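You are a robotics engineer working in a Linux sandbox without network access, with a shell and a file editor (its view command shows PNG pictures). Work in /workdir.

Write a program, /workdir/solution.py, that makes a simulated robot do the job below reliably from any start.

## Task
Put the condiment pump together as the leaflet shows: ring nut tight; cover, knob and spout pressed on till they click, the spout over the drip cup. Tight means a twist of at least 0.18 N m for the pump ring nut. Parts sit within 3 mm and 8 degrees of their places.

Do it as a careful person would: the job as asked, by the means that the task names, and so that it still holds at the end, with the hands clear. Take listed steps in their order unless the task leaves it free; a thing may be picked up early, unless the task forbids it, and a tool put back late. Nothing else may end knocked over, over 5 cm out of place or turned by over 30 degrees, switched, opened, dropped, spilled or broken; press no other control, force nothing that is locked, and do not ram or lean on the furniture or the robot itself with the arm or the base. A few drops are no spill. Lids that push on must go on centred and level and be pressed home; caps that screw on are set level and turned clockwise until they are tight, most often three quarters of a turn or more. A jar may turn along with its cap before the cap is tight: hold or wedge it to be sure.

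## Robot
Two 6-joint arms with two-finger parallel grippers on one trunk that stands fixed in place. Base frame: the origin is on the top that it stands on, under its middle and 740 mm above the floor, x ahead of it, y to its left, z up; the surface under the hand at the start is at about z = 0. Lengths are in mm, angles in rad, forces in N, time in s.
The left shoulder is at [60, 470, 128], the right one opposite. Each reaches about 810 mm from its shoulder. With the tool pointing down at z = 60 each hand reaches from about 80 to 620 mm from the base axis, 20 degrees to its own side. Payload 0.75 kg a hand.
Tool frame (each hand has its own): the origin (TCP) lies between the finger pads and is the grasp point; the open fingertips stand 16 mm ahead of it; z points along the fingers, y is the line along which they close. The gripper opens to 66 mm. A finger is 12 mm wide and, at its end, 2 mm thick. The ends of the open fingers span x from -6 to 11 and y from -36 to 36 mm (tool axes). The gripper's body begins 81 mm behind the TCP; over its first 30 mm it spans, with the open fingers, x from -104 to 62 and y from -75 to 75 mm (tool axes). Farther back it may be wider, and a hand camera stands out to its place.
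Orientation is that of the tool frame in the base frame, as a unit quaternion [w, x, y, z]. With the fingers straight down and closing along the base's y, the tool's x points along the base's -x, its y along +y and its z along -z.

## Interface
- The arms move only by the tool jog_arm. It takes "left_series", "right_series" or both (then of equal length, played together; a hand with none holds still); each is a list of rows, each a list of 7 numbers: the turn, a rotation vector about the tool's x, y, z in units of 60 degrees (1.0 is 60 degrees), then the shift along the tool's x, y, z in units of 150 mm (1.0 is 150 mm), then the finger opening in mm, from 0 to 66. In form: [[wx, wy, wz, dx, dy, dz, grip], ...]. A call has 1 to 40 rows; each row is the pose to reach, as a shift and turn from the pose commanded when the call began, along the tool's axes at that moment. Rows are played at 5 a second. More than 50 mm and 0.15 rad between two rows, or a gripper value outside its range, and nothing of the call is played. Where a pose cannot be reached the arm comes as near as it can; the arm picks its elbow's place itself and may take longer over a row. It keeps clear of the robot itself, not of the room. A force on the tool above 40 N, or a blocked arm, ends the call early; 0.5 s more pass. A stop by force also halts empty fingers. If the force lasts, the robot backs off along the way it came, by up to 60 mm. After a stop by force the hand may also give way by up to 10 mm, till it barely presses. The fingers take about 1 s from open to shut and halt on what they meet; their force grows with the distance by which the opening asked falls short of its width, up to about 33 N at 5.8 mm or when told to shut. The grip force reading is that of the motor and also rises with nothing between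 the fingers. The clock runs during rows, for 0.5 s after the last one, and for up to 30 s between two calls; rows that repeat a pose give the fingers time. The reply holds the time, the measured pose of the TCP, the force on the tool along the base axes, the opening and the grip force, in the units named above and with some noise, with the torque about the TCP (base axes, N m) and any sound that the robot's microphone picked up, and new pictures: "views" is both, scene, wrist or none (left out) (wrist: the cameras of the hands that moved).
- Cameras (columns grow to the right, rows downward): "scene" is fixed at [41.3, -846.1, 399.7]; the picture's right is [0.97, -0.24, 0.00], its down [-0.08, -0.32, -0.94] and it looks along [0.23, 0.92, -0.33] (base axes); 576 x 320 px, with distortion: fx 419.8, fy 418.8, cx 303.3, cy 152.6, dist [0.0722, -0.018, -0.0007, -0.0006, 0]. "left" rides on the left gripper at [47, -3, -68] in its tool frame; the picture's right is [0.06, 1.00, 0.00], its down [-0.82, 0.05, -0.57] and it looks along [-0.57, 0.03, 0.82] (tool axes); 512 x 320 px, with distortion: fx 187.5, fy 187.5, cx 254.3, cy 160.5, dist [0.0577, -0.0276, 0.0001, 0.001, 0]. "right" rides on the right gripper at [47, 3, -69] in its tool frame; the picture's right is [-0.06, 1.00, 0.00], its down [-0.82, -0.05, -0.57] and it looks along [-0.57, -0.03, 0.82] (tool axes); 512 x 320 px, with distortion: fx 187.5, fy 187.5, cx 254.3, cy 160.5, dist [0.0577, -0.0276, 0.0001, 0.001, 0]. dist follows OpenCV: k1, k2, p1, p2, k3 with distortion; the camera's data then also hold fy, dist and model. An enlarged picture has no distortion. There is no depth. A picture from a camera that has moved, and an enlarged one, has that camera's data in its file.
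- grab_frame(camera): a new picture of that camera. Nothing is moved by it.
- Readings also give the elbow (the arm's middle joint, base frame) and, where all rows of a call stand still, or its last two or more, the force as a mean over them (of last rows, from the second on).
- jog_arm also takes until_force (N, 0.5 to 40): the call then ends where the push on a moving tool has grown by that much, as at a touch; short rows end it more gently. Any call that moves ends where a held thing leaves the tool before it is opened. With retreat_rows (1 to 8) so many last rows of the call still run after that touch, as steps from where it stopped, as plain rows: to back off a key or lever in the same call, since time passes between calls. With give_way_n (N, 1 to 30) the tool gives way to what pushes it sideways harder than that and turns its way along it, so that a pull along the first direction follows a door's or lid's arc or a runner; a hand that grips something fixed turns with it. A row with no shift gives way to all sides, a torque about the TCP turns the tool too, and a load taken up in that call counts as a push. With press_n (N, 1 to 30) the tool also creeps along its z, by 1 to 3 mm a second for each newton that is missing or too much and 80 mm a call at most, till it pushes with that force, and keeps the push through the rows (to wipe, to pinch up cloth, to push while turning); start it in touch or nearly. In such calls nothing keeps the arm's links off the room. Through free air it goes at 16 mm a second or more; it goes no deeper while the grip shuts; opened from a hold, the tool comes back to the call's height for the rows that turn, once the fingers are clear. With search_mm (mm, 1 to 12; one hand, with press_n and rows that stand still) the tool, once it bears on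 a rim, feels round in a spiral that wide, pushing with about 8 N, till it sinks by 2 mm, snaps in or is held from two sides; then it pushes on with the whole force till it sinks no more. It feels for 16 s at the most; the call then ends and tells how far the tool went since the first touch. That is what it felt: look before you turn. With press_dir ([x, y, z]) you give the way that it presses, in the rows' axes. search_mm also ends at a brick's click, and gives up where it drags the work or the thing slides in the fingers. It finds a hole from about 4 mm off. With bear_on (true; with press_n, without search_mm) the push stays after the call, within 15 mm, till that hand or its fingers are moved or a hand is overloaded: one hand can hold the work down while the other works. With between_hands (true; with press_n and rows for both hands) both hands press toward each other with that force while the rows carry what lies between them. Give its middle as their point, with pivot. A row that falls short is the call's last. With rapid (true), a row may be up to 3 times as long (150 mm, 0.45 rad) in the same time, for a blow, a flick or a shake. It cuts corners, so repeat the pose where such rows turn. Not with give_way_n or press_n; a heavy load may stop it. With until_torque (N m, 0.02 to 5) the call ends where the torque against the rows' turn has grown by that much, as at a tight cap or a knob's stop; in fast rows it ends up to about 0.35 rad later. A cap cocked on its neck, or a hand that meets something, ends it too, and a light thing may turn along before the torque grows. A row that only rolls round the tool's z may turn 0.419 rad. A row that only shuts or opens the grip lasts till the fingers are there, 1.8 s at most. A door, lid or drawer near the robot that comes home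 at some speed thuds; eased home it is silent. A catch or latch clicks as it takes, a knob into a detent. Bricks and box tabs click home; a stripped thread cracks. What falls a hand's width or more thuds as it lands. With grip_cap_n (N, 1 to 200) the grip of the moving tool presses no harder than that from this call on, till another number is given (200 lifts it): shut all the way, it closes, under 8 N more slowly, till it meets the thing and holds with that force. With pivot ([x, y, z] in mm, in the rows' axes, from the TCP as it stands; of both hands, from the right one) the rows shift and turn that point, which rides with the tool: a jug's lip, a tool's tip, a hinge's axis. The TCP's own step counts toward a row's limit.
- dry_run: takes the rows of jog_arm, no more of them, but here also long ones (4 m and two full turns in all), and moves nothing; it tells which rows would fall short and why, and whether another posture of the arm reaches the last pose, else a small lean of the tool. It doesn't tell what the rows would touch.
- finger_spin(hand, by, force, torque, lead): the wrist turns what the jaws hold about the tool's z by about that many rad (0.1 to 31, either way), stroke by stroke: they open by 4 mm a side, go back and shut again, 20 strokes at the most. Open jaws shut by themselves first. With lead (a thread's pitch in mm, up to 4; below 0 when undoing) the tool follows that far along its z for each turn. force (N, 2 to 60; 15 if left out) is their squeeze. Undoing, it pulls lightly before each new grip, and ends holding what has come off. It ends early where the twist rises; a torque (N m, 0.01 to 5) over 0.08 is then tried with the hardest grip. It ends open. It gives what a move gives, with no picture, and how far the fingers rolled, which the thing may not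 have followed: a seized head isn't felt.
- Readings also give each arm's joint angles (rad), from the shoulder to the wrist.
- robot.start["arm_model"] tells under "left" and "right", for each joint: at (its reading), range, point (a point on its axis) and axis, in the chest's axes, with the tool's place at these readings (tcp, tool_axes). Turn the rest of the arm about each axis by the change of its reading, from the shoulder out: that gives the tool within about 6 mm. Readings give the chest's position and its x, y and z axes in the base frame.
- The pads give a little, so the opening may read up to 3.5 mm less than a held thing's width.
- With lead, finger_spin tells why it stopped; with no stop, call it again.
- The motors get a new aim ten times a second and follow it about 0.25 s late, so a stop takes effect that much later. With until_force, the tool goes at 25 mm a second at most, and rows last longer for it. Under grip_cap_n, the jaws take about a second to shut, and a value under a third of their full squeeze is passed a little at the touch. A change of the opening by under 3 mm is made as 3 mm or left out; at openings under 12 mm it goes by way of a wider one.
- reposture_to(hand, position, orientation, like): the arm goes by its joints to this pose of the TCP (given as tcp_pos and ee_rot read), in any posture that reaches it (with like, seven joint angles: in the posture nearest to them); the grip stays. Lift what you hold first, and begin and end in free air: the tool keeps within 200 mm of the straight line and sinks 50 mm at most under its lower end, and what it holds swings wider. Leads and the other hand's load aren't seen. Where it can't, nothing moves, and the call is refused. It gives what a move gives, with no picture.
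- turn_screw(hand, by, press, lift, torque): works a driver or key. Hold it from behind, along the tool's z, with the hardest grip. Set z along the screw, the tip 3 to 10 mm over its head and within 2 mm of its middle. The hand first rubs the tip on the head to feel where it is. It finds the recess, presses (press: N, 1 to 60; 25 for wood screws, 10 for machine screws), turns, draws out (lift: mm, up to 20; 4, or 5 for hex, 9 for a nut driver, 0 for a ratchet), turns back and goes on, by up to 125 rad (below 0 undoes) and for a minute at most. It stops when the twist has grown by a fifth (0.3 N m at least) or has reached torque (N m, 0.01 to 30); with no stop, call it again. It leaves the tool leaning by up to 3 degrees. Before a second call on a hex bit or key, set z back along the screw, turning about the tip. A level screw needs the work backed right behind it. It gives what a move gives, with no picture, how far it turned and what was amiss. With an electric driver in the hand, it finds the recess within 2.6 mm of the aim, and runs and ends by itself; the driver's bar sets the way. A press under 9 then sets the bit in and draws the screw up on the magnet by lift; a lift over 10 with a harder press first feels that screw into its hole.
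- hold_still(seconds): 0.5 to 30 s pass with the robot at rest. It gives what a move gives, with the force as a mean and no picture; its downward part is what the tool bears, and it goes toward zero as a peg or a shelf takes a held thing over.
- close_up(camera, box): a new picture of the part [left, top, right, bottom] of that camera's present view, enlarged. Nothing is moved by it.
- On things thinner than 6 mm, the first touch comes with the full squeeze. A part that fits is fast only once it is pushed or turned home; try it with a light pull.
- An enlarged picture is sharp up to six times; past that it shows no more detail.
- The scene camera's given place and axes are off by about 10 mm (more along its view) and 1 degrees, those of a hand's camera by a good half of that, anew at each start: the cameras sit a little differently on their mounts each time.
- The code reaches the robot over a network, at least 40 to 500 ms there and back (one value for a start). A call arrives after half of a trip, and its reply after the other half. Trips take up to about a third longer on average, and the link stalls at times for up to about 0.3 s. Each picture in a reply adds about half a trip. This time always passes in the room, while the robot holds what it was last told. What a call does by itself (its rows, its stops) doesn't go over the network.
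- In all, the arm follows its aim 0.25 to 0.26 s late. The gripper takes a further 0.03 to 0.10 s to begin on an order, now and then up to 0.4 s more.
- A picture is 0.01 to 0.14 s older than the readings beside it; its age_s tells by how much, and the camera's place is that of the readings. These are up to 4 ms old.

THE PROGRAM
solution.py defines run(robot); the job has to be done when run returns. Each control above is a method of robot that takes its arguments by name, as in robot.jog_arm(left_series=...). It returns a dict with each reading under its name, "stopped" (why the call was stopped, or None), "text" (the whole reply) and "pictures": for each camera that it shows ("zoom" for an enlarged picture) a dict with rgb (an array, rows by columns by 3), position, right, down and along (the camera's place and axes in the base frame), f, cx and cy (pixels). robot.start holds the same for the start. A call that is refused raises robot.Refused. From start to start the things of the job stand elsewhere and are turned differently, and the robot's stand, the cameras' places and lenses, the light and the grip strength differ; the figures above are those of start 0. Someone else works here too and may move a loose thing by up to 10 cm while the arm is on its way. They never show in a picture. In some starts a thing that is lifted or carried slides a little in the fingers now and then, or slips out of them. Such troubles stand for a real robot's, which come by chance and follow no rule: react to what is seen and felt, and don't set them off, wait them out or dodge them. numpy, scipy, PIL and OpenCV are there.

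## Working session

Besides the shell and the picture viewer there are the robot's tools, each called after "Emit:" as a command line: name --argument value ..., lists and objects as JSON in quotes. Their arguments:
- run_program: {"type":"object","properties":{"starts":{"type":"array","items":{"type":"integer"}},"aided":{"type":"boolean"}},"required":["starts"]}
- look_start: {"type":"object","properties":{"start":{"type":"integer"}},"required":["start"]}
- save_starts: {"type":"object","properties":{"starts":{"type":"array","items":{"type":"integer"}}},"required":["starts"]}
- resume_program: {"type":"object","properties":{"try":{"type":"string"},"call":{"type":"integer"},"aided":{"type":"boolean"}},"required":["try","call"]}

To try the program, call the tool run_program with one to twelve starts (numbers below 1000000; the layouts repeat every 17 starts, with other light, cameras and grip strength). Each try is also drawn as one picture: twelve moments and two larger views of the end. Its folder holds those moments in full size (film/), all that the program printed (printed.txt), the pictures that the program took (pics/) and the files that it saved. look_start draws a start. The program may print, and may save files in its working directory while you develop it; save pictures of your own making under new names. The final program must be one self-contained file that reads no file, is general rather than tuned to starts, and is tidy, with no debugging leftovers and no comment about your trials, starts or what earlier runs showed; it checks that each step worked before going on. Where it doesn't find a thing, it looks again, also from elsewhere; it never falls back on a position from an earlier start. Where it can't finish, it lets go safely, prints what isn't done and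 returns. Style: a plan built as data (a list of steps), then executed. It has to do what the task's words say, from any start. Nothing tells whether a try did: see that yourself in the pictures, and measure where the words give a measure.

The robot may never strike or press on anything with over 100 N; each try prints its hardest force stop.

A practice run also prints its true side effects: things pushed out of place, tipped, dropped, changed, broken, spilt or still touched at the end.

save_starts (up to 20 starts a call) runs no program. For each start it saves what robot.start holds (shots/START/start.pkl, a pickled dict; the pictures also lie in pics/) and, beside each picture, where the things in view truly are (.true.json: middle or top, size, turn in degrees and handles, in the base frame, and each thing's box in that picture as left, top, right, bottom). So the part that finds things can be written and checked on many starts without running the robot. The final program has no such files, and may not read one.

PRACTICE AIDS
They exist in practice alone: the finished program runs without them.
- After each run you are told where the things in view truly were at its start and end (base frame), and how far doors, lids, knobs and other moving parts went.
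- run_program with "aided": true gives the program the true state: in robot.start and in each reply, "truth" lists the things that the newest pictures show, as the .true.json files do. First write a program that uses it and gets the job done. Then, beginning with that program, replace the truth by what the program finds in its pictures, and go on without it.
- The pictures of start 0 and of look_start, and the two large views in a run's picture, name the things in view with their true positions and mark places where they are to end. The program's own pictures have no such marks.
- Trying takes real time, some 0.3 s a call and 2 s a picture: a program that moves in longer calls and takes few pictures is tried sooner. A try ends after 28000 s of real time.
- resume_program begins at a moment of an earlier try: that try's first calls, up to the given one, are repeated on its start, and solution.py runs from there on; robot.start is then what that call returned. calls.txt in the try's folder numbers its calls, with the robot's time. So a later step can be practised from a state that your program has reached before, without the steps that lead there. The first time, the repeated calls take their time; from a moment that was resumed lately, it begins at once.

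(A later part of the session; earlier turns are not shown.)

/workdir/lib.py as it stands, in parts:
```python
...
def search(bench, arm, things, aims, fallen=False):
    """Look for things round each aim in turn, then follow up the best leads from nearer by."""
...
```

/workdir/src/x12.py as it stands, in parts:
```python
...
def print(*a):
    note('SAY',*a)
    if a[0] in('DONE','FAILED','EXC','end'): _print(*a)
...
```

```bash
cd /workdir; cat src/dev.py; cat src/x11.py; cat build.py; cat t17.py t18.py st.py
```

```text
# ---- development harness
import pickle, time, os, builtins
np.set_printoptions(suppress=True, precision=2, linewidth=170)
NAMES={'pump jar':'jar','pump barrel':'barrel','valve ball':'ball','pump spring':'spring','pump plunger':'plunger','portion collar':'collar','drip cup':'cup','pump cover':'cover','pump ring nut':'nut','pump knob':'knob','pump spout':'spout','green drying tray':'green tray','blue drying tray':'blue tray'}
class Dev:
    calls=0; truth={}; log=None; n=0; shots=[]; t0=time.time(); bench=None; tag=''
def note(*a):
    if Dev.log is None: Dev.log=open('log.txt','w')
    builtins.print(f'[{Dev.calls}]',*[f'{x:.2f}' if isinstance(x,float) else x for x in a],file=Dev.log,flush=True)
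class Spy:
    def __init__(s,robot): s._r=robot; s.start=robot.start; s.Refused=robot.Refused; s._t(robot.start)
    def _t(s,r):
        for t in r.get('truth') or []:
            if t['name'] in NAMES: Dev.truth[NAMES[t['name']]]=dict(t,call=Dev.calls)
    def __getattr__(s,k):
        if k.startswith('_'): raise AttributeError(k)
        def f(**a):
            r=getattr(s._r,k)(**a); Dev.calls+=1; s._t(r); Dev.last=r
            if r.get('stopped'): note('STOPPED',k,r['stopped'])
            snd=[l for l in r['text'].split('\n') if 'sound' in l.lower() or 'hear' in l.lower()]
            if snd: note('SOUND',snd)
            return r
        return f
def overlay(picture,sets,name,text=''):
    im=np.ascontiguousarray(np.clip(picture.rgb,0,255).astype(np.uint8)[...,::-1])
    for P,col in sets:
        for u in picture.project(P): cv2.circle(im,(int(u[0]*8),int(u[1]*8)),5,col,-1,cv2.LINE_AA,3)
    cv2.putText(im,text,(3,13),0,.45,(0,255,255),1)
    os.makedirs('ov',exist_ok=True); cv2.imwrite(f'ov/{name}.jpg',im,[1,88])
_compare=Bench.compare
def compare(self,arm,picture,thing,outline_of=None):
    t=time.time(); found=_compare(self,arm,picture,thing,outline_of); name=getattr(thing,'name','fingers')
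    view=inv(arm.camera.pose)@thing.pose; vis=outline_of or partial(self.visible_outline,arm,picture,thing)
    if found is None: note('  match',arm.side[0],name,'hidden'); return None
    v2=view@twisted(found.twist); P=vis(v2)[0]; S=thing.doubt(arm.camera)+spread(.2,.2,.1,.1); Dev.n+=1
    note('  match',Dev.n,arm.side[0],name,'q',float(found.quality),'n',len(P),'tw',found.twist*[1,1,1,57.3,57.3,57.3],'chi',float(np.sqrt(found.twist@inv(S)@found.twist)),'t',time.time()-t)
    overlay(picture,[(moved(view,P[::3]),(0,255,255)),(moved(v2,P),(0,0,255))],f'{Dev.n:04d}_{arm.side[0]}_{name.replace(" ","")}',f'{Dev.n} c{Dev.calls} {arm.side[0]} {name} q{found.quality:.2f}')
    return found
Bench.compare=compare
def off_truth(thing):
    t=Dev.truth.get(thing.name)
    if not t: return 'no truth'
    mid=thing.middle if thing.name not in('cover',) else thing.middle*(0,0,1)
    return f"est-truth {moved(thing.pose,mid)-t['centre']} truth {t['centre']} tilt {t['tilt']} yaw {t['yaw']} est tilt {angle_between(thing.pose[:3,2],Z)/DEG:.1f} yaw {heading(thing.pose[:3,0])/DEG+90:.1f} age {Dev.calls-t['call']}"
def show_arm(a):
    sd=np.sqrt(np.diag(a.tool.doubt(None)))
    note('arm',a.side,'off',a.linkage.offsets/DEG,'sag',a.linkage.sag/DEG,'mount',a.camera.local[:3,3],'sd',sd[:3],sd[3:]/DEG,'bias',a.friction.estimates[:,0]*1000,'play',a.friction.estimates[:,1])
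import io,zlib
class _P(pickle.Pickler):
    def persistent_id(s,o): return 'robot' if isinstance(o,Spy) else None
    def reducer_override(s,o):
        if isinstance(o,Picture): return _pic,({k:v for k,v in o.__dict__.items() if k in('rgb','size','focal','middle','distortion')},)
        if isinstance(o,Solid):
            for k,v in SOLIDS.items():
                for i,x in enumerate(v):
                    if x is o: return _solid,(k,i)
        return NotImplemented
def _solid(k,i): return SOLIDS[k][i]
def _pic(d):
    p=Picture.__new__(Picture); p.__dict__.update(d); p.maps={}; return p
def freeze(o):
    f=io.BytesIO(); _P(f).dump(o); return zlib.compress(f.getvalue(),1)
def thaw(b,robot=None):
    class U(pickle.Unpickler):
        def persistent_load(s,i): return robot
        def find_class(s,m,n): return globals()[n] if n in globals() and not m.startswith(('numpy','scipy','builtins')) else super().find_class(m,n)
    return U(io.BytesIO(zlib.decompress(b))).load()
_run=run
def guarded(f):
    def run(robot):
        import traceback
        try: f(Spy(robot))
        except Exception as e:
            note(traceback.format_exc()); print('EXC',repr(e)[:200])
        pickle.dump(Dev.moves,open('moves.pkl','wb')); print('end',Dev.calls,round(time.time()-Dev.t0))
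    return run
def wrap(owner,name,after):
    f=owner[name] if isinstance(owner,dict) else getattr(owner,name)
    def g(*a,**k):
        r=f(*a,**k); after(r,*a,**k); return r
    owner.__setitem__(name,g) if isinstance(owner,dict) else setattr(owner,name,g)
def _line(r,arm,tool,*a,**k):
    e=arm.tool.pose[:3,3]-tool[:3,3]; note('line',arm.side[0],'to',tool[:3,3].round(1),'err',e,'rot',twist_of(inv(tool)@arm.tool.pose)[3:]/DEG,'F',np.array(arm.reply[arm.side+'_contact_force']),'gap',arm.gap,'Tz',arm.reply[arm.side+'_wrist_torque'][2])
wrap(Arm,'line',_line)
wrap(Arm,'may_reach',lambda r,arm,tool: own_room(arm.joints_for(tool))<=15 and note('ASK',r,float(own_room(arm.joints_for(tool)))))
wrap(Arm,'grip',lambda r,arm,o,*a,**k: note('grip',arm.side[0],float(o),'->',arm.gap,arm.reply[arm.side+'_gripper_force']))
wrap(Bench,'travel',lambda r,b,arm,goal: note('travel',arm.side[0],arm.tool.pose[:3,3].round(0),'q',arm.joints,'err',((arm.joints-goal)*1000).round(0)))
wrap(globals(),'examine',lambda r,b,arm,th,fallen: note('EXAMINE',th.name,float(r),th.found,off_truth(th)))
wrap(Arm,'push',lambda r,arm,f,p,*a,**k: note('push',arm.side[0],np.round(f,1),'tcp',arm.tool.pose[:3,3],'F',np.array(arm.reply[arm.side+'_mean force']),'T',np.array(arm.reply[arm.side+'_wrist_torque']),'lag',((arm.commanded-arm.joints)*1000).round(0)))
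Dev.moves=[]
_follow=Arm.follow
def follow(self,path,speed=30,free=True,**o):
    q0,c0,est=self.joints,self.commanded,self.friction.estimates.copy(); r=_follow(self,path,speed,free,**o)
    Dev.moves.append(dict(side=self.side,q0=q0,c0=c0,path=np.array([p for p in path if p is not None]),q1=self.joints,c1=self.commanded,est=est,speed=speed,free=free,call=Dev.calls,t=self.reply['time_s'])); return r
Arm.follow=follow
def in_hand(r,b,thing,hold,*a):
    note('INHAND',thing.name,hold.arm.side,'tilt',angle_between(hold.arm.tool.pose[:3,2],-Z)/DEG,'merit',hold.merit,'spot',moved(thing.local,hold.grip.point),'turn',twist_of(thing.local@hold.grasp)[3:]/DEG,'gap',hold.arm.gap)
wrap(globals(),'pick_up',in_hand)
wrap(globals(),'hand_over',lambda r,b,m: in_hand(r,b,m.taking.arm.held,m.taking))
_cmd=Arm.command
def command(self,c,**o):
    c0=self.commanded
    try: _cmd(self,c,**o)
    except Trouble:
        note('STOPTEXT',[l for l in self.reply['text'].split('\n') if not l.startswith(('left_','right_','chest','time'))],'from',c0,'to',c[-1],'at',self.joints,'own',min(own_room(q) for q in c))
        Dev.stops.append(dict(side=self.side,c0=c0,c=np.array(c),at=self.joints,text=self.reply['text'],opening=self.opening,other=[self.reply[s+'_joint angles'] for s in('left','right')])); pickle.dump(Dev.stops,open('stops.pkl','wb'))
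        raise
    finally:
        if 'until_torque' in o: note('STROKE T',np.array(self.reply[self.side+'_wrist_torque']),'F',np.array(self.reply[self.side+'_contact_force']),'gap',self.gap,'q',self.joints)
Arm.command=command; Dev.stops=[]
wrap(globals(),'nipple_support',lambda r,*a: note('NIPPLE',int(r.argmax()*3),float(r.max()),'second',float(np.roll(r,-r.argmax())[5:-5].max())))
def key(r): return str(r.get('time_s'))
def save(b,tag):
    open(f'state_{tag}.pkl','wb').write(freeze((b,Dev.calls,Dev.truth))); note('SAVED',tag,Dev.calls); open('states.txt','a').write(f'{tag} {Dev.calls} {key(Dev.last)}\n')
def load(robot):
    """bench of the run named in /workdir/resume.txt if this is a resumed run"""
    if robot.start['time_s']<1: return None,None
    import glob
    if robot.start.get('time_s') is None: note(robot.start.keys())
    pos=np.array(robot.start['left_tcp_pos']+robot.start['right_tcp_pos']) if 'left_tcp_pos' in robot.start else None
    opts=[]
    for line in open('/workdir/resume.txt'):
        run,tag=line.split(); b=thaw(open(f'/workdir/runs/{run}/state_{tag}.pkl','rb').read(),robot)[0]
        opts.append((sum(norm(np.subtract(a.reply[a.side+'_tcp_pos'],robot.start[a.side+'_tcp_pos'])) for a in b.arms),run,tag))
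    _,run,tag=min(opts); note('LOAD',min(opts))
    b,Dev.calls,tr=thaw(open(f'/workdir/runs/{run}/state_{tag}.pkl','rb').read(),robot); Dev.truth={**tr,**Dev.truth}
    for a in b.arms: a.__dict__.setdefault('wrench',np.zeros(6))
    return b,tag
import sys,types
_m=types.ModuleType('soldev'); sys.modules['soldev']=_m
for _k,_v in list(globals().items()):
    if isinstance(_v,(type,types.FunctionType)) and getattr(_v,'__module__',None)==__name__: _v.__module__='soldev'; setattr(_m,_k,_v)
def rel(f,txt=''):
    t=Dev.truth.get(f.part.name,{}); note('REL',txt,f.part.name,twist_of(inv(f.seat)@f.part.pose)*[1,1,1,57.3,57.3,57.3],t.get('foot_top_z'),t.get('tilt'),'age',Dev.calls-t.get('call',0))
wrap(Fitting,'look',lambda r,f,*a: rel(f,','.join(sorted(t.name for t in r))))
wrap(globals(),'swing',lambda r,*a: note('SWING',r[0].arm.side,angle_between(r[1][0][:3,2],-Z)/DEG))
for _n in('direct_hold','best_relay','best_meeting'):
    wrap(globals(),_n,lambda r,*a,_n=_n: note('PLAN',_n,r and r.merit) if _n!='direct_hold' or (len(a[0])>16 and len(a[1])>16) else None)
_print=print
def print(*a):
    note('SAY',*a)
    if a[0] in('DONE','FAILED','EXC','end'): _print(*a)
_recover=Fitting.recover
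def recover(self):
    import traceback
    note('WHERE',' < '.join(f.name for f in traceback.extract_tb(sys.exc_info()[2])[::-1] if f.name not in('g','f')))
    try: _recover(self)
    except Trouble as e: note('RECOVER FAILED',e); raise
    finally: note('RECOVERED',[a.held and a.held.name for a in self.bench.arms],off_truth(self.part))
Fitting.recover=recover
def tag_of(step): return 'tight' if step.action is screw_tight else step.part
@guarded
def run(robot):
    b,tag=load(robot)
    if b is None:
        b=Bench(robot); survey(b); save(b,'survey'); tag='survey'
        for t in b.things.values(): note('FOUND',t.name,off_truth(t))
    names=['survey']+[tag_of(s) for s in PLAN]
    try:
        for step in PLAN[names.index(tag):]:
            note('STEP',tag_of(step)); carry_out(b,step); save(b,tag_of(step))
        print('DONE')
    except Trouble as e: print('FAILED',e)
    leave(b)
wrap(globals(),'contrast_in_barrel',lambda r,f,a: note('CONTRAST',f.part.name,float(r)))
# injected slips
_pick=pick_up; Dev.drops=None
def pick_up(bench,thing,hold,lift=LIFT):
    if Dev.drops is None:
        rng=np.random.default_rng(int(abs(sum(bench.robot.start['left_contact_force'])*1000+bench.robot.start['pictures']['left']['rgb'].sum())))
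        Dev.drops={n:rng.uniform(20,50) for n in rng.choice(list(GRIPS),3,replace=False)}; note('DROPS',Dev.drops)
    if thing.name not in Dev.drops: return _pick(bench,thing,hold,lift)
    arm=hold.arm; seize(bench,thing,hold); take_along(bench,thing,hold)
    h=Dev.drops.pop(thing.name)
    for x in (12,h-12): arm.line(raised(arm.tool.pose,x),free=False)
    arm.grip(arm.gap+4); bench.robot.hold_still(seconds=0.5); arm.grip(0)
    if arm.gap>5: arm.grip(hold.grip.opening); arm.line(raised(arm.tool.pose,25),free=False); arm.grip(0)
    raise Trouble(f'INJECTED drop from {h:.0f}')
import glob,sys
src=''.join(open(f).read() for f in sorted(glob.glob('/workdir/src/p[0-9]*.py')))
open('/workdir/lib.py','w').write(src)
if len(sys.argv)>1 and sys.argv[1]=='final': open('/workdir/solution.py','w').write(src)
elif len(sys.argv)>1: open('/workdir/solution.py','w').write(src+'\n\n'+open('/workdir/src/dev.py').read()+'\n'+open(f'/workdir/src/{sys.argv[1]}.py').read()*(sys.argv[1]!='dev'))
from st import *
def pics_near(run,P,last=400,fmin=500,side=-1,tol=(120,70)):
    fs=sorted(glob.glob(f'/workdir/runs/{run}/pics/*_zoom.png'),key=lambda f:int(os.path.basename(f).split('_')[0]))[-last:]
    for f in fs:
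        d=json.load(open(f[:-4]+'.json')); p=np.array(P,float)-d['position']; c=np.array([p@d['right'],p@d['down'],p@d['along']])
        u=c[:2]/c[2]*d['f']+(d['cx'],d['cy'])
        if c[2]<0 or d['f']<fmin or abs(u[0]-256)>tol[0] or abs(u[1]-160)>tol[1]: continue
        d['rgb']=cv2.imread(f)[...,::-1].copy(); yield f,d
if __name__=='__main__':
    a=[f for f,d in pics_near('046_start53',(389,-213,50),40,300)][:3]
    b=[f for f,d in pics_near('046_start54',(372,-226,51),100,300)][:3]
    print(a,b); mont.mont(a+b,'v/a.png',3)
from t17 import *
for run,P,last in(('046_start53',(389,-213,50),40),('046_start54',(372,-226,51),100)):
  for n,(f,d) in enumerate(pics_near(run,P,last,300,tol=(160,100))):
    if n>7: break
    b=state(run,'spring'); th=b.things['plunger']; th.found=False; arm=b.arms[1]
    pic=arm.picture(d); arm.gap=66
    t=time.time(); m=spot(b,arm,pic,th,np.array([*P[:2],0.]),27 if d['f']>500 else 100,True); b.register(arm,pic,th,3)
    print(run,os.path.basename(f),round(d['f']),round(m,2),th.centre.round(0),round(angle_between(th.pose[:3,2],Z)/DEG),round(heading(th.pose[:3,2])/DEG),round(time.time()-t,1))
"""offline: load a saved bench"""
from on import *
def state(run,tag): 
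    b,c,tr=thaw(open(f'/workdir/runs/{run}/state_{tag}.pkl','rb').read()); Dev.truth=tr; return b
```

```bash
cd /workdir; for r in 045_start44 045_start47 046_start65; do echo == $r; grep -n -i "cup" runs/$r/log.txt | grep -v "^.*register" | cut -c1-220 | head -30; done
```

```text
== 045_start44
190:[112]   match 137 r cup q 0.91 n 108 tw [-0.34  0.39 -0.3  -0.06 -0.03  0.02] chi 0.42 t 0.04
191:[112]   match 138 r cup q 0.91 n 106 tw [ -9.21 -17.36  -0.8   -0.16  -0.06   0.19] chi 6.06 t 0.04
192:[112]   match 139 r cup q 0.90 n 108 tw [ 5.54 18.18  0.12  0.04  0.   -0.11] chi 5.89 t 0.09
193:[113]   match 140 r cup q 0.89 n 231 tw [-0.3   0.61 -0.22  0.15 -0.14 -0.01] chi 0.82 t 0.13
194:[113]   match 141 r cup q 0.89 n 231 tw [-3.29 -8.37 -0.26  0.14 -0.14  0.05] chi 2.94 t 0.18
195:[113]   match 142 r cup q 0.27 n 224 tw [-1.24  0.05 -0.05  0.16 -0.25  0.02] chi 1.12 t 0.09
196:[113]   match 143 r cup q 0.89 n 231 tw [-0.3   0.61 -0.22  0.15 -0.14 -0.01] chi 0.82 t 0.09
197:[113] EXAMINE cup 0.88 True est-truth [ 0.71  3.16 -0.05] truth [322.0, -305.0, 19.0] tilt 0 yaw 90.0 est tilt 0.0 yaw 90.0 age 0
368:[137] FOUND cup est-truth [ 1.    3.2  -0.03] truth [322.0, -305.0, 19.0] tilt 0 yaw 90.0 est tilt 0.0 yaw 90.0 age 0
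380:[143] DROPS {np.str_('knob'): 38.640258184537004, np.str_('plunger'): 34.25229701017596, np.str_('cup'): 41.954293326297005}
1228:[808] STEP cup
1230:[811]   match 709 r cup q 0.88 n 326 tw [ 0.34 -0.53  0.45 -0.15 -0.48 -0.01] chi 2.28 t 0.31
1232:[814]   match 710 r cup q 0.86 n 327 tw [ 0.26 -0.13  0.03  0.22 -0.04 -0.  ] chi 1.17 t 0.28
1236:[819]   match 711 r cup q 0.90 n 312 tw [ 0.18  0.26 -0.08 -0.13  0.37  0.  ] chi 2.06 t 0.23
1238:[821]   match 712 r cup q 0.93 n 308 tw [ 0.41  0.12  0.03 -0.13  0.08  0.  ] chi 1.46 t 0.10
1240:[823]   match 713 r cup q 0.95 n 310 tw [ 0.03 -0.05  0.25 -0.15  0.05 -0.  ] chi 1.25 t 0.26
1242:[825]   match 714 r cup q 0.96 n 310 tw [ 0.08  0.06  0.04 -0.12  0.03 -0.  ] chi 0.96 t 0.09
1244:[827]   match 715 r cup q 0.95 n 269 tw [-0.1  -0.04  0.24  0.05 -0.13 -0.  ] chi 0.50 t 0.57
1249:[832] SAY cup: INJECTED drop from 42
1255:[838]   match 716 r cup q 0.95 n 60 tw [ 1.44 -1.74 -0.   -0.44 -0.7   0.01] chi 0.83 t 0.21
1256:[838]   match 717 r cup q 0.92 n 97 tw [ 1.28  1.04 -0.25  0.01 -0.06  0.  ] chi 0.68 t 0.14
1257:[838]   match 718 r cup q 0.61 n 61 tw [-1.93 -0.45  0.15 -2.24  1.13 -0.14] chi 0.77 t 0.16
1258:[838]   match 719 r cup q 0.55 n 93 tw [-3.07 -0.16  0.96  5.39  4.19 -0.  ] chi 1.73 t 0.14
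1259:[838]   match 720 r cup q 0.57 n 95 tw [ 3.39  1.91  3.29  2.4  -0.58 -0.01] chi 1.60 t 0.15
1260:[838]   match 721 r cup q 0.46 n 45 tw [-2.06  0.48  0.37  1.77  2.4   0.06] chi 0.74 t 0.14
1261:[838]   match 722 r cup q 0.56 n 48 tw [-0.12  1.71  1.88  6.77 -7.17 -0.03] chi 2.24 t 0.18
1262:[838]   match 723 r cup q 0.53 n 96 tw [-2.81 -2.4   3.22 -7.49 -0.34  0.03] chi 2.31 t 0.14
1263:[838]   match 724 r cup q 0.55 n 94 tw [-3.49  3.12  1.75 11.37  3.79 -0.37] chi 3.06 t 0.19
1264:[838]   match 725 r cup q 0.61 n 52 tw [ 2.24  0.5   2.63 -6.69 -7.61 -0.83] chi 2.38 t 0.21
1265:[838]   match 726 r cup q 0.51 n 94 tw [ 2.22 -4.22 -0.76 -9.98  4.5   6.91] chi 3.08 t 0.17
== 045_start47
167:[105]   match 119 r cup q 0.87 n 85 tw [-1.94 -0.16  0.51 -0.19 -0.19  0.04] chi 1.25 t 0.05
168:[105]   match 120 r cup q 0.87 n 85 tw [-10.91  -0.16   0.43  -0.18  -0.15  -0.07] chi 3.47 t 0.06
169:[105]   match 121 r cup q 0.87 n 85 tw [ 7.02 -0.16  0.58 -0.2  -0.21  0.16] chi 2.42 t 0.06
170:[106]   match 122 r cup q 0.89 n 246 tw [ 0.72 -0.    1.41 -0.51 -0.31  0.16] chi 2.63 t 0.11
171:[106]   match 123 r cup q 0.89 n 246 tw [-8.28 -0.    1.41 -0.5  -0.3   0.05] chi 3.64 t 0.10
172:[106]   match 124 r cup q 0.89 n 246 tw [ 9.72 -0.    1.42 -0.51 -0.32  0.27] chi 3.94 t 0.12
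173:[106]   match 125 r cup q 0.89 n 246 tw [ 0.72 -0.    1.41 -0.51 -0.31  0.16] chi 2.63 t 0.22
174:[106] EXAMINE cup 0.87 True est-truth [3.13 2.66 0.29] truth [374.0, -314.0, 19.0] tilt 0 yaw 177.0 est tilt 0.1 yaw 90.0 age 0
305:[122] FOUND cup est-truth [2.63 2.42 0.28] truth [374.0, -314.0, 19.0] tilt 0 yaw 177.0 est tilt 0.1 yaw 90.0 age 0
319:[131] DROPS {np.str_('ball'): 25.466907284021126, np.str_('nut'): 37.38588822968713, np.str_('cup'): 39.23145435372758}
1169:[796] STEP cup
1171:[799]   match 648 r cup q 0.87 n 327 tw [ 0.79  0.14  0.01 -0.14 -0.35 -0.01] chi 1.82 t 0.28
1173:[802]   match 649 r cup q 0.87 n 323 tw [-0.42  0.27 -0.14  0.34 -0.15  0.01] chi 1.96 t 0.36
1176:[807]   match 650 r cup q 0.90 n 308 tw [-0.47 -1.02  0.29  0.33  0.37  0.04] chi 3.03 t 0.18
1178:[809]   match 651 r cup q 0.94 n 309 tw [-0.1  -0.12  0.09  0.17  0.13  0.  ] chi 1.43 t 0.07
1180:[811]   match 652 r cup q 0.95 n 307 tw [-0.12 -0.43  0.12 -0.    0.01 -0.01] chi 1.20 t 0.08
1182:[813]   match 653 r cup q 0.97 n 307 tw [ 0.05 -0.07  0.02 -0.01  0.   -0.  ] chi 0.31 t 0.08
1184:[815]   match 654 r cup q 0.95 n 307 tw [ 0.01 -0.03  0.2  -0.01  0.03  0.  ] chi 0.75 t 0.06
1186:[817]   match 655 r cup q 0.96 n 308 tw [-0.   -0.06  0.07  0.02  0.02  0.  ] chi 0.38 t 0.06
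1188:[819]   match 656 r cup q 0.94 n 256 tw [-0.17  0.68 -0.23 -0.01 -0.14  0.  ] chi 1.51 t 0.14
1193:[824] SAY cup: INJECTED drop from 39
1199:[830]   match 657 r cup q 0.95 n 55 tw [-0.32 -0.15  0.03 -0.33 -0.9   0.  ] chi 0.49 t 0.16
1200:[830]   match 658 r cup q 0.90 n 88 tw [ 0.11 -0.35 -0.34  0.   -0.03 -0.  ] chi 0.52 t 0.19
1201:[830]   match 659 r cup q 0.59 n 46 tw [ 0.52 -2.22  0.56 -0.86 -9.02 -0.25] chi 1.75 t 0.18
1202:[830]   match 660 r cup q 0.52 n 85 tw [ 2.22  1.55 -2.53  2.91  3.11 -4.17] chi 1.68 t 0.19
1203:[830]   match 661 r cup q 0.56 n 47 tw [ 1.63  1.21  0.73 -1.76 -6.91 -0.27] chi 1.37 t 0.12
1204:[830]   match 662 r cup q 0.55 n 77 tw [ 1.03 -2.2   1.8  -4.62 -3.13  0.01] chi 1.43 t 0.11
1205:[830]   match 663 r cup q 0.46 n 42 tw [-0.71 -1.01 -1.59  3.02  4.05  0.  ] chi 1.27 t 0.09
1206:[830]   match 664 r cup q 0.50 n 69 tw [ 3.22  4.52  1.08  3.04 -3.39  0.01] chi 1.70 t 0.10
1207:[830]   match 665 r cup q 0.55 n 46 tw [ 0.7   2.79  0.93  9.12 -7.13  0.1 ] chi 2.61 t 0.09
== 046_start65
183:[111]   match 130 r cup q 0.30 n 102 tw [-0.56 -1.55 -0.1  -0.04  0.02 -0.03] chi 0.53 t 0.28
184:[111]   match 131 r cup q 0.28 n 88 tw [ 4.25  3.39  0.2  -0.03 -0.01  0.08] chi 1.68 t 0.16
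185:[111]   match 132 r cup q 0.28 n 101 tw [ 0.14  0.96  0.07  0.04 -0.03  0.02] chi 0.35 t 0.29
205:[115]   match 149 r cup q 0.80 n 95 tw [ 0.59  0.43 -0.49 -0.02  0.01  0.  ] chi 0.64 t 0.18
206:[115]   match 150 r cup q 0.82 n 95 tw [-5.1  -5.47 -0.9  -0.04  0.04 -0.09] chi 2.49 t 0.17
207:[115]   match 151 r cup q 0.81 n 95 tw [ 9.28  0.36 -0.14 -0.   -0.02  0.  ] chi 2.86 t 0.16
208:[116]   match 152 r cup q 0.88 n 297 tw [ 0.95  0.89 -0.67  0.1  -0.22  0.  ] chi 1.38 t 0.34
209:[116]   match 153 r cup q 0.88 n 297 tw [-8.01 -2.1  -0.71  0.1  -0.23 -0.04] chi 2.90 t 0.24
210:[116]   match 154 r cup q 0.88 n 297 tw [ 9.91  3.88 -0.63  0.1  -0.22  0.05] chi 3.50 t 0.34
211:[116]   match 155 r cup q 0.88 n 297 tw [ 0.95  0.89 -0.67  0.1  -0.22  0.  ] chi 1.38 t 0.57
212:[116] EXAMINE cup 0.87 True est-truth [ 1.04  0.9  -0.14] truth [452.0, -376.0, 19.0] tilt 0 yaw -95.0 est tilt 0.1 yaw 90.0 age 0
322:[129] FOUND cup est-truth [ 0.88  0.94 -0.18] truth [452.0, -376.0, 19.0] tilt 0 yaw -95.0 est tilt 0.1 yaw 90.0 age 0
335:[136] DROPS {np.str_('cup'): 41.843511400191346, np.str_('knob'): 21.87220728640927, np.str_('ball'): 23.848933526192702}
1218:[857] STEP cup
1221:[861]   match 652 r cup q 0.86 n 329 tw [-0.57 -0.33 -0.05 -0.29 -0.36 -0.01] chi 2.17 t 0.09
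1223:[864]   match 653 r cup q 0.86 n 326 tw [-0.09 -0.1  -0.31  0.39 -0.22 -0.  ] chi 2.28 t 0.24
1226:[868]   match 654 r cup q 0.89 n 296 tw [-0.24 -0.11 -0.03  0.04 -0.14 -0.  ] chi 0.87 t 0.25
1228:[870]   match 655 r cup q 0.85 n 350 tw [-0.25  0.15  0.16  0.01  0.03  0.  ] chi 0.88 t 0.06
1230:[872]   match 656 r cup q 0.85 n 350 tw [ 0.08 -0.32 -0.03  0.05 -0.01  0.  ] chi 1.25 t 0.03
1232:[874]   match 657 r cup q 0.84 n 350 tw [ 0.05  0.18 -0.11  0.03 -0.03 -0.  ] chi 0.80 t 0.06
1234:[876]   match 658 r cup q 0.86 n 353 tw [-0.38 -0.06 -0.23 -0.03  0.16  0.  ] chi 1.68 t 0.06
1236:[878]   match 659 r cup q 0.84 n 350 tw [ 0.07 -0.05  0.31 -0.04  0.09  0.  ] chi 1.31 t 0.09
1238:[880]   match 660 r cup q 0.84 n 323 tw [-0.09 -0.04 -0.36 -0.27  0.23 -0.  ] chi 0.58 t 0.19
1243:[885] SAY cup: INJECTED drop from 42
1250:[891]   match 661 r cup q 0.93 n 65 tw [ 1.83 -0.32 -0.49 -0.32 -1.5   0.01] chi 1.03 t 0.15
1251:[891]   match 662 r cup q 0.87 n 105 tw [ 1.27 -0.33 -0.35  0.01 -0.08  0.  ] chi 0.75 t 0.16
1252:[891]   match 663 r cup q 0.46 n 51 tw [-1.2   0.63  1.12  0.98 -0.96  0.03] chi 0.64 t 0.11
1253:[891]   match 664 r cup q 0.54 n 58 tw [-1.21  0.3  -0.84 -1.7  -5.87 -0.  ] chi 1.39 t 0.11
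1254:[891]   match 665 r cup q 0.46 n 74 tw [-2.8   1.55  0.01  2.54 -2.18  0.02] chi 1.27 t 0.15
1255:[891]   match 666 r cup q 0.52 n 97 tw [-2.48 -1.93  1.56 -2.86  4.72  0.05] chi 1.29 t 0.18
```

```bash
cd /workdir; grep -n "EXAMINE cup\|INHAND cup\|SAY\|PLAN" runs/045_start44/log.txt | tail -12 | cut -c1-200; awk 'NR>=1268 && NR<=1310' runs/045_start44/log.txt | cut -c1-150; ls runs/045_start44/ov | grep -E "^07(1[67]|3[2-9]|4|5)" | head -40
```

```text
1249:[832] SAY cup: INJECTED drop from 42
1288:[839] EXAMINE cup 0.92 True est-truth [1.73 2.82 0.94] truth [323.0, -304.0, 19.0] tilt 0 yaw 91.0 est tilt 179.0 yaw 270.0 age 0
1293:[845] PLAN direct_hold None
1294:[845] PLAN best_relay None
1295:[845] PLAN best_meeting 7.47
1313:[864] INHAND cup right tilt 29.60 merit 9.70 spot [ 2.73  0.12 10.69] turn [ 0.21  0.48 -0.07] gap 39.70
1332:[885] INHAND cup left tilt 93.19 merit 7.44 spot [ 2.46 -0.1   9.75] turn [-0.49  0.1   0.19] gap 38.80
1372:[918] PLAN direct_hold None
1373:[918] PLAN best_meeting 6.48
1488:[1016] SAY spout: clicked home
1490:[1016] SAY DONE
1493:[1021] SAY end 1021 1967
[838]   match 729 r cup q 0.54 n 60 tw [ 0.12 -0.63  0.98 -0.01  5.85 -0.03] chi 1.15 t 0.17
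[838]   match 730 r cup q 0.49 n 74 tw [  3.8    3.24  -1.38  10.45 -13.14   0.02] chi 3.44 t 0.19
[838]   match 731 r cup q 0.48 n 72 tw [  9.37   4.8    5.48   6.98 -16.89  -0.17] chi 4.13 t 0.17
[839]   match 732 r cup q 0.92 n 169 tw [ 1.98 -1.97 -1.24 -0.44 -0.98  0.01] chi 1.36 t 0.39
[839]   match 733 r cup q 0.88 n 272 tw [ 1.47  1.22 -0.05  0.13 -0.49  0.  ] chi 2.08 t 0.32
[839]   match 734 r cup q 0.50 n 171 tw [ 2.81 -0.35  6.71 -4.84 13.55 -0.13] chi 3.85 t 0.36
[839]   match 735 r cup q 0.36 n 267 tw [-4.26 -1.29  2.47 -3.83  1.58 -0.28] chi 1.71 t 0.36
[839]   match 736 r cup q 0.40 n 275 tw [ 5.01  1.38  3.6   1.86 -0.22 -0.54] chi 1.95 t 0.31
[839]   match 737 r cup q 0.32 n 165 tw [-2.99 -3.7   0.12 -1.82  0.13  0.09] chi 1.43 t 0.25
[839]   match 738 r cup q 0.52 n 166 tw [ 2.43 -1.43  3.88 -8.13 -0.64  0.11] chi 2.49 t 0.25
[839]   match 739 r cup q 0.65 n 226 tw [  0.81  -2.69   3.94  -7.97 -19.15  -4.42] chi 4.23 t 0.27
[839]   match 740 r cup q 0.34 n 145 tw [-1.01  0.22 -1.69  2.31 -0.07  0.48] chi 0.86 t 0.26
[839]   match 741 r cup q 0.37 n 158 tw [  0.37  -4.87   0.26 -11.77  -6.39  -0.44] chi 3.21 t 0.30
[839]   match 742 r cup q 0.75 n 125 tw [-9.99  1.92 -3.82  3.67 18.43  4.27] chi 3.84 t 0.26
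[839]   match 743 r cup q 0.29 n 142 tw [-2.32  1.82 -0.41  3.85  3.34 -0.02] chi 1.23 t 0.29
[839]   match 744 r cup q 0.32 n 133 tw [-3.45  2.44 -0.43  3.6   8.1   0.59] chi 1.75 t 0.28
[839]   match 745 r cup q 0.29 n 256 tw [-2.94  3.61  0.54  6.42  2.42  1.04] chi 1.91 t 0.31
[839]   match 746 r cup q 0.62 n 228 tw [  0.54   6.24   4.13  13.96 -19.11   2.56] chi 5.17 t 0.30
[839]   match 747 r cup q 0.33 n 268 tw [ 6.27 -2.16 -1.51 -9.52  0.67  1.  ] chi 3.10 t 0.30
[839]   match 748 r cup q 0.92 n 169 tw [ 1.98 -1.97 -1.24 -0.44 -0.98  0.01] chi 1.36 t 0.29
[839] EXAMINE cup 0.92 True est-truth [1.73 2.82 0.94] truth [323.0, -304.0, 19.0] tilt 0 yaw 91.0 est tilt 179.0 yaw 270.0 age 0
[841] travel r [ 279. -304.  145.] q [ 0.74 -1.68  1.99 -0.17  1.17  0.8 ] err [-1.  4. -2. -1.  1.  3.]
[842]   match 749 r cup q 0.91 n 187 tw [ 0.45 -0.12 -0.71  0.4  -0.15  0.  ] chi 1.42 t 0.19
[844] travel r [ 311. -344.  147.] q [ 0.37 -1.67  1.97  0.11  1.17 -0.9 ] err [-3. -0. -2.  8.  0. -8.]
[845]   match 750 r cup q 0.92 n 193 tw [-0.27  0.05 -0.28 -0.45  0.4   0.  ] chi 2.27 t 0.26
[845] PLAN direct_hold None
[845] PLAN best_relay None
[845] PLAN best_meeting 7.47
[846] grip r 51.00 -> 51.10 0.10
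[849] travel r [ 350. -286.   74.] q [ 0.56 -0.97  1.43 -0.03  1.64  0.  ] err [ 3. -2. -2. -4.  3.  4.]
[850]   match 751 r cup q 0.99 n 110 tw [-0.8   0.28 -0.96 -0.    0.01 -0.01] chi 1.99 t 0.12
[851] line r to [ 340.2 -292.3   52.8] err [-0.43 -0.5  -0.27] rot [-0.08  0.    0.11] F [-1.6  0.  -0.5] gap 51.10 Tz -0.07
[852]   match 752 r cup q 0.99 n 110 tw [-0.15  0.15 -0.05 -0.01 -0.   -0.  ] chi 0.54 t 0.07
[853] line r to [ 330.9 -297.6   33.6] err [ 0.75 -0.82  0.37] rot [-0.05  0.13  0.1 ] F [ 1.4  0.3 -0.9] gap 51.10 Tz -0.03
[854]   match 753 r cup q 0.97 n 110 tw [-0.03 -0.15  0.    0.01  0.    0.  ] chi 0.40 t 0.07
[855] line r to [ 331.  -297.7   33.6] err [ 0.95 -0.28 -0.19] rot [-0.01 -0.11  0.15] F [ 7.2  4.1 -1.2] gap 51.10 Tz -0.01
[856]   match 754 r cup q 0.98 n 110 tw [-0.04  0.26 -0.17  0.   -0.    0.  ] chi 1.08 t 0.02
[857] line r to [ 331.  -297.6   33.6] err [0.03 0.13 0.32] rot [-0.02 -0.11  0.15] F [ 3.7  1.8 -1.4] gap 51.10 Tz 0.00
[858]   match 755 r cup q 0.98 n 110 tw [ 0.15 -0.34  0.06  0.02  0.01  0.  ] chi 1.38 t 0.02
[859] grip r 0.00 -> 39.70 32.50
[860]   match 756 r cup q 0.99 n 87 tw [ 0.23  0.05 -0.03  0.13 -0.01 -0.  ] chi 0.47 t 0.10
[861] line r to [ 331.5 -297.5   46.1] err [-0.1   0.59 -0.48] rot [-0.06  0.02  0.04] F [ 5.3  3.3 -1.1] gap 39.70 Tz -0.03
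[862] line r to [ 331.4 -296.9   63.7] err [-0.55 -0.68 -0.44] rot [ 0.14  0.4  -0.1 ] F [ 1.3  0.4 -0.5] gap 39.70 Tz 0.02
0716_r_cup.jpg
0717_r_cup.jpg
0732_r_cup.jpg
0733_r_cup.jpg
0734_r_cup.jpg
0735_r_cup.jpg
0736_r_cup.jpg
0737_r_cup.jpg
0738_r_cup.jpg
0739_r_cup.jpg
0740_r_cup.jpg
0741_r_cup.jpg
0742_r_cup.jpg
0743_r_cup.jpg
0744_r_cup.jpg
0745_r_cup.jpg
0746_r_cup.jpg
0747_r_cup.jpg
0748_r_cup.jpg
0749_r_cup.jpg
0750_r_cup.jpg
0751_r_cup.jpg
0752_r_cup.jpg
0753_r_cup.jpg
0754_r_cup.jpg
0755_r_cup.jpg
0756_r_cup.jpg
0757_r_cup.jpg
0758_r_cup.jpg
0759_l_cup.jpg
```

```bash
cd /workdir; cat > t20.py <<'E'
import re,glob
for f in sorted(glob.glob('runs/04[3-7]_*/log.txt')):
    for l in open(f):
        m=re.search(r'EXAMINE (\w+) ([\d.]+) True est-truth \[(.*?)\] truth (\[.*?\]) tilt (\d+) .* est tilt ([\d.]+) .*age (\d+)',l)
        if m:
            e=[float(x) for x in m[3].split()]
            t,et=float(m[5]),float(m[6])
            bad=(abs(t-et)>15 and m[1]!='ball' and not (m[1] in('collar','spring') and abs(t+et-180)<15)) or max(map(abs,e))>12
            if bad or (t>150 and m[1] in('nut','knob','cup')): print(f[5:-8],'BAD' if bad else 'ok ',l[:7],m[1],m[2],e,m[4],t,et,m[7])
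E
python t20.py; cat t19.py
```

```text
043_start19 BAD [81] EX barrel 0.83 [-3.23, 12.51, -0.59] [433.0, 417.0, 62.0] 0.0 0.1 0
043_start22 BAD [69] EX jar 0.84 [14.64, 10.04, 6.03] [355.0, 7.0, 56.0] 0.0 0.1 0
045_start43 BAD [78] EX spring 0.74 [-0.2, 12.59, 0.26] [371.0, 188.0, 32.0] 0.0 0.1 0
045_start44 BAD [839] E cup 0.92 [1.73, 2.82, 0.94] [323.0, -304.0, 19.0] 0.0 179.0 0
045_start45 BAD [827] E cup 0.93 [-3.92, -0.79, 0.71] [441.0, -273.0, 19.0] 0.0 179.0 0
045_start47 BAD [831] E cup 0.90 [4.54, 2.36, 0.49] [372.0, -315.0, 19.0] 0.0 179.0 0
045_start49 BAD [790] E cup 0.92 [4.28, 4.17, 0.8] [385.0, -311.0, 19.0] 0.0 179.2 0
046_start53 BAD [69] EX jar 0.80 [12.3, 10.18, 6.12] [328.0, 14.0, 56.0] 0.0 0.0 0
046_start53 BAD [81] EX barrel 0.85 [-2.05, 12.4, -0.66] [433.0, 417.0, 62.0] 0.0 0.1 0
046_start55 BAD [883] E cup 0.93 [3.61, 2.37, 1.52] [447.0, -400.0, 19.0] 0.0 179.1 0
046_start56 BAD [69] EX jar 0.86 [15.3, 9.07, 6.04] [355.0, 7.0, 56.0] 0.0 0.0 0
046_start58 BAD [830] E cup 0.94 [4.52, 2.27, 0.69] [307.0, -223.0, 19.0] 0.0 179.1 0
046_start60 ok  [797] E knob 0.69 [-2.48, 2.56, -0.39] [223.0, -385.0, 18.0] 180.0 180.0 0
046_start65 BAD [892] E cup 0.91 [0.97, 0.42, 0.72] [453.0, -376.0, 19.0] 0.0 178.8 0
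047_start71 BAD [491] E spring 0.64 [-279.69, 409.48, -1.37] [462.0, 55.0, 10.0] 90.0 97.7 0
047_start74 BAD [1095]  knob 0.64 [348.74, 32.89, 7.25] [-73.0, -45.0, 14.0] 180.0 6.7 0
047_start74 BAD [1470]  knob 0.63 [353.23, 37.28, 20.69] [-73.0, -45.0, 14.0] 180.0 0.8 0
047_start74 BAD [1632]  knob 0.64 [354.82, 35.35, 20.58] [-73.0, -45.0, 14.0] 180.0 1.1 0
047_start74 BAD [1805]  knob 0.63 [355.14, 35.85, 20.21] [-73.0, -45.0, 14.0] 180.0 1.1 0
047_start74 BAD [1980]  knob 0.64 [354.77, 35.26, 20.55] [-73.0, -45.0, 14.0] 180.0 1.3 0
047_start74 BAD [2004]  knob 0.62 [363.99, 205.38, -4.21] [-73.0, -45.0, 14.0] 180.0 25.5 0
047_start74 BAD [2096]  knob 0.63 [354.14, 35.22, 20.19] [-73.0, -45.0, 14.0] 180.0 1.5 0
047_start74 BAD [2268]  knob 0.64 [353.71, 35.6, 20.92] [-73.0, -45.0, 14.0] 180.0 1.2 0
047_start74 BAD [2426]  knob 0.64 [354.77, 35.37, 20.8] [-73.0, -45.0, 14.0] 180.0 0.9 0
047_start74 BAD [2606]  knob 0.64 [354.0, 35.9, 20.97] [-73.0, -45.0, 14.0] 180.0 1.0 0
047_start74 BAD [2780]  knob 0.64 [353.71, 35.21, 20.15] [-73.0, -45.0, 14.0] 180.0 1.0 0
047_start74 BAD [2960]  knob 0.62 [354.0, 36.34, 20.78] [-73.0, -45.0, 14.0] 180.0 0.6 0
047_start74 BAD [3128]  knob 0.64 [354.23, 35.34, 20.45] [-73.0, -45.0, 14.0] 180.0 1.0 0
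047_start79 BAD [757] E knob 0.65 [-208.44, 358.72, 3.96] [473.0, -299.0, 18.0] 0.0 4.9 0
047_start79 BAD [948] E cup 0.92 [-4.18, -2.09, 0.64] [430.0, -278.0, 19.0] 0.0 179.2 0
047_start81 BAD [454] E nut 0.75 [-73.66, 21.92, 19.13] [288.0, -50.0, 21.0] 23.0 84.5 0
047_start81 BAD [521] E nut 0.67 [101.29, -375.03, 11.08] [288.0, -50.0, 21.0] 23.0 80.9 0
047_start81 BAD [536] E nut 0.72 [132.78, -375.88, 9.44] [288.0, -50.0, 21.0] 23.0 78.5 0
import glob,re,collections,numpy as np
S=collections.defaultdict(list)
for f in sorted(glob.glob('runs/04[3567]_*/log.txt')):
    L=open(f).read().split('\n'); buf=[]; held=None
    for l in L:
        w=l.split()
        if len(w)<2: continue
        if w[1]=='INHAND': held=w[2]; nlook=0
        elif w[1]=='grip' and held and w[3]!='0.00' and w[3]!='66.00': held=None
        if w[1]=='match':
            if w[-1]=='hidden': buf.append((w[2],w[3],None,0))
            elif w[4] not in('blue','green'): buf.append((w[3],w[4],float(w[6]),int(w[8])))
        elif w[1]=='REL':
            part=[x for x in w[2:4] if not x.startswith('[')][-1]
            m=[b for b in buf if b[1]==part][-2:]
            if len(m)==2 and held==part:
                S[part].append((m[0][2],m[1][2],m[0][3],nlook,f[5:-8],w[0],w[-3])); nlook+=1
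            buf=[]
for p,v in S.items():
    wq=np.array([x[0] for x in v if x[0] is not None]); oq=np.array([x[1] for x in v if x[1] is not None])
    print(p,len(v),'watcher q pct',np.percentile(wq,[1,5,25,50]).round(2),'own',np.percentile(oq,[1,5,25,50]).round(2),'hidden',len(v)-len(wq),len(v)-len(oq))
    print('    ',[(x[4],x[5],x[3],x[0],x[1],x[2],x[6]) for x in v if (x[0] is not None and x[0]<0.4) or (x[1] is not None and x[1]<0.4)][:9])
```

```bash
cd /workdir; ls runs/046_start65 | head -30; tail -c 1500 runs/046_start65/printed.txt; cat sum.sh; ls runs/046_start65/film | head -20
```

```text
calls.txt
film
film.png
log.txt
moves.pkl
ov
pics
printed.txt
solution.py
state_ball.pkl
state_barrel.pkl
state_collar.pkl
state_cover.pkl
state_cup.pkl
state_knob.pkl
state_nut.pkl
state_plunger.pkl
state_spout.pkl
state_spring.pkl
state_survey.pkl
state_tight.pkl
states.txt
DONE
end 1044 1788
#!/bin/bash
# sum.sh RUN: troubles and sounds per start
for d in $(ls -d /workdir/runs/$1_start* | sort -V); do echo "== ${d##*_}: $(grep -E "SOUND|STEP" $d/log.txt | sed -E "s/\[[0-9]+\] STEP (...).*/\1/; s/ SOUND \['heard: /:/; s/'\]//; s/\[([0-9]+)\]/\1/" | tr '\n' ' ')"
grep -E "SAY|WHERE|RECOVER FAILED|Traceback|Error" $d/log.txt | grep -vE "SAY (end|DONE)" | sed -E 's/  */ /g; s/was stopped: stopped in row [0-9]+ \(\w+ hand\)//; s/\(the readings.*//; s/command < //g; s/ < carry_out//; s/^\[[0-9]+\] WHERE/    @/' | cut -c1-110 | head -${2:-14}; done
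00_0s.png
01_57s.png
02_106s.png
03_180s.png
04_298s.png
05_478s.png
06_749s.png
07_934s.png
08_1152s.png
09_1421s.png
10_1750s.png
11_2128s.png
```

```bash
cd /workdir; for f in runs/04[0-7]_*/log.txt; do grep -H "has moved\|nowhere\|does not show" $f | cut -c1-110 | head -3; done | head -50
```

```text
runs/040_start1/log.txt:[369] SAY ball: the ball has moved
runs/040_start2/log.txt:[407] SAY nut: the nut has moved
runs/040_start9/log.txt:[251] SAY ball: the ball has moved
runs/040_start9/log.txt:[387] SAY spring: the spring does not show clearly
runs/040_start9/log.txt:[417] SAY spring: the spring does not show clearly
runs/041_start8/log.txt:[406] SAY nut: the nut has moved
runs/043_start18/log.txt:[397] SAY nut: the nut has moved
runs/043_start25/log.txt:[410] SAY nut: the nut has moved
runs/045_start43/log.txt:[1058] SAY knob: the knob is nowhere to be seen
runs/045_start47/log.txt:[135] SAY cover: the cover has moved
runs/045_start48/log.txt:[725] SAY collar: the collar has moved
runs/045_start48/log.txt:[1100] SAY spout: the spout is nowhere to be seen
runs/045_start48/log.txt:[1253] SAY spout: the spout is nowhere to be seen
runs/046_start53/log.txt:[461] SAY plunger: the plunger does not show clearly
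runs/046_start53/log.txt:[485] SAY plunger: the plunger does not show clearly
runs/046_start53/log.txt:[509] SAY plunger: the plunger does not show clearly
runs/046_start54/log.txt:[615] SAY plunger: the plunger is nowhere to be seen
runs/046_start54/log.txt:[784] SAY plunger: the plunger is nowhere to be seen
runs/046_start54/log.txt:[947] SAY plunger: the plunger is nowhere to be seen
runs/046_start58/log.txt:[870] SAY cup: the cup has moved
runs/047_start71/log.txt:[502] SAY spring: the spring has moved
runs/047_start71/log.txt:[514] SAY spring: the spring has moved
runs/047_start71/log.txt:[526] SAY spring: the spring has moved
runs/047_start74/log.txt:[138] SAY cover: the cover has moved
runs/047_start74/log.txt:[1301] SAY knob: the knob is nowhere to be seen
runs/047_start74/log.txt:[1811] SAY knob: the knob does not show clearly
runs/047_start76/log.txt:[236] SAY cover: the cover is nowhere to be seen
runs/047_start76/log.txt:[310] SAY cover: the cover is nowhere to be seen
runs/047_start76/log.txt:[382] SAY cover: the cover is nowhere to be seen
runs/047_start78/log.txt:[1240] SAY spout: the spout has moved
runs/047_start79/log.txt:[137] SAY cover: the cover has moved
runs/047_start81/log.txt:[542] SAY nut: the nut does not show clearly
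runs/047_start83/log.txt:[232] SAY cover: the cover is nowhere to be seen
runs/047_start83/log.txt:[299] SAY cover: the cover is nowhere to be seen
runs/047_start83/log.txt:[375] SAY cover: the cover is nowhere to be seen
runs/047_start86/log.txt:[268] SAY cover: the cover is nowhere to be seen
runs/047_start86/log.txt:[1052] SAY cup: the cup is nowhere to be seen
runs/047_start86/log.txt:[1133] SAY cup: the cup is nowhere to be seen
```

```bash
cd /workdir; cat > t21.py <<'E'
import re,glob
for f in sorted(glob.glob('runs/04[3-7]_*/log.txt')):
    buf=[]
    for l in open(f):
        w=l.split()
        if len(w)>6 and w[1]=='match' and w[5]=='q':
            chi=float(w[w.index('chi')+1]); buf.append((w[0],w[4],float(w[6])-.004*chi**2,int(w[8]))); continue
        m=re.search(r'EXAMINE (\w+) ([\d.]+) True .* tilt (\d+) .* est tilt ([\d.]+) .*age (\d+)',l)
        if m:
            c=[b for b in buf[:-1] if b[0]==w[0] and b[1]==m[1]]
            a=max(c,key=lambda b:b[2]); b=max(c,key=lambda b:b[2]*b[3]**(1/3))
            rivals=[x for x in c if x[3]>1.12*a[3]]
            r=max(rivals,key=lambda b:b[2]*b[3]**(1/3)) if rivals else None
            if r and r[2]*r[3]**(1/3)>0.85*a[2]*a[3]**(1/3): print(f[5:-8],w[0],m[1],'truth',m[3],'est',m[4],'old',round(a[2],2),a[3],'rival',round(r[2],2),r[3],'ratio',round(r[2]*r[3]**(1/3)/(a[2]*a[3]**(1/3)),2))
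        buf=[]
E
python t21.py
```

```text
045_start44 [839] cup truth 0 est 179.0 old 0.91 169 rival 0.86 272 ratio 1.11
045_start45 [827] cup truth 0 est 179.0 old 0.93 171 rival 0.86 276 ratio 1.09
045_start47 [831] cup truth 0 est 179.0 old 0.91 156 rival 0.84 248 ratio 1.08
045_start48 [244] barrel truth 88 est 87.7 old 0.91 69 rival 0.86 170 ratio 1.28
045_start49 [790] cup truth 0 est 179.2 old 0.92 166 rival 0.88 264 ratio 1.12
046_start55 [883] cup truth 0 est 179.1 old 0.93 186 rival 0.89 297 ratio 1.12
046_start58 [830] cup truth 0 est 179.1 old 0.94 184 rival 0.87 295 ratio 1.09
046_start63 [1041] spout truth 100 est 101.2 old 0.82 109 rival 0.68 207 ratio 1.03
046_start65 [892] cup truth 0 est 178.8 old 0.91 186 rival 0.85 297 ratio 1.09
047_start74 [1095] knob truth 180 est 6.7 old 0.63 130 rival 0.59 147 ratio 0.96
047_start79 [948] cup truth 0 est 179.2 old 0.93 178 rival 0.88 287 ratio 1.11
```

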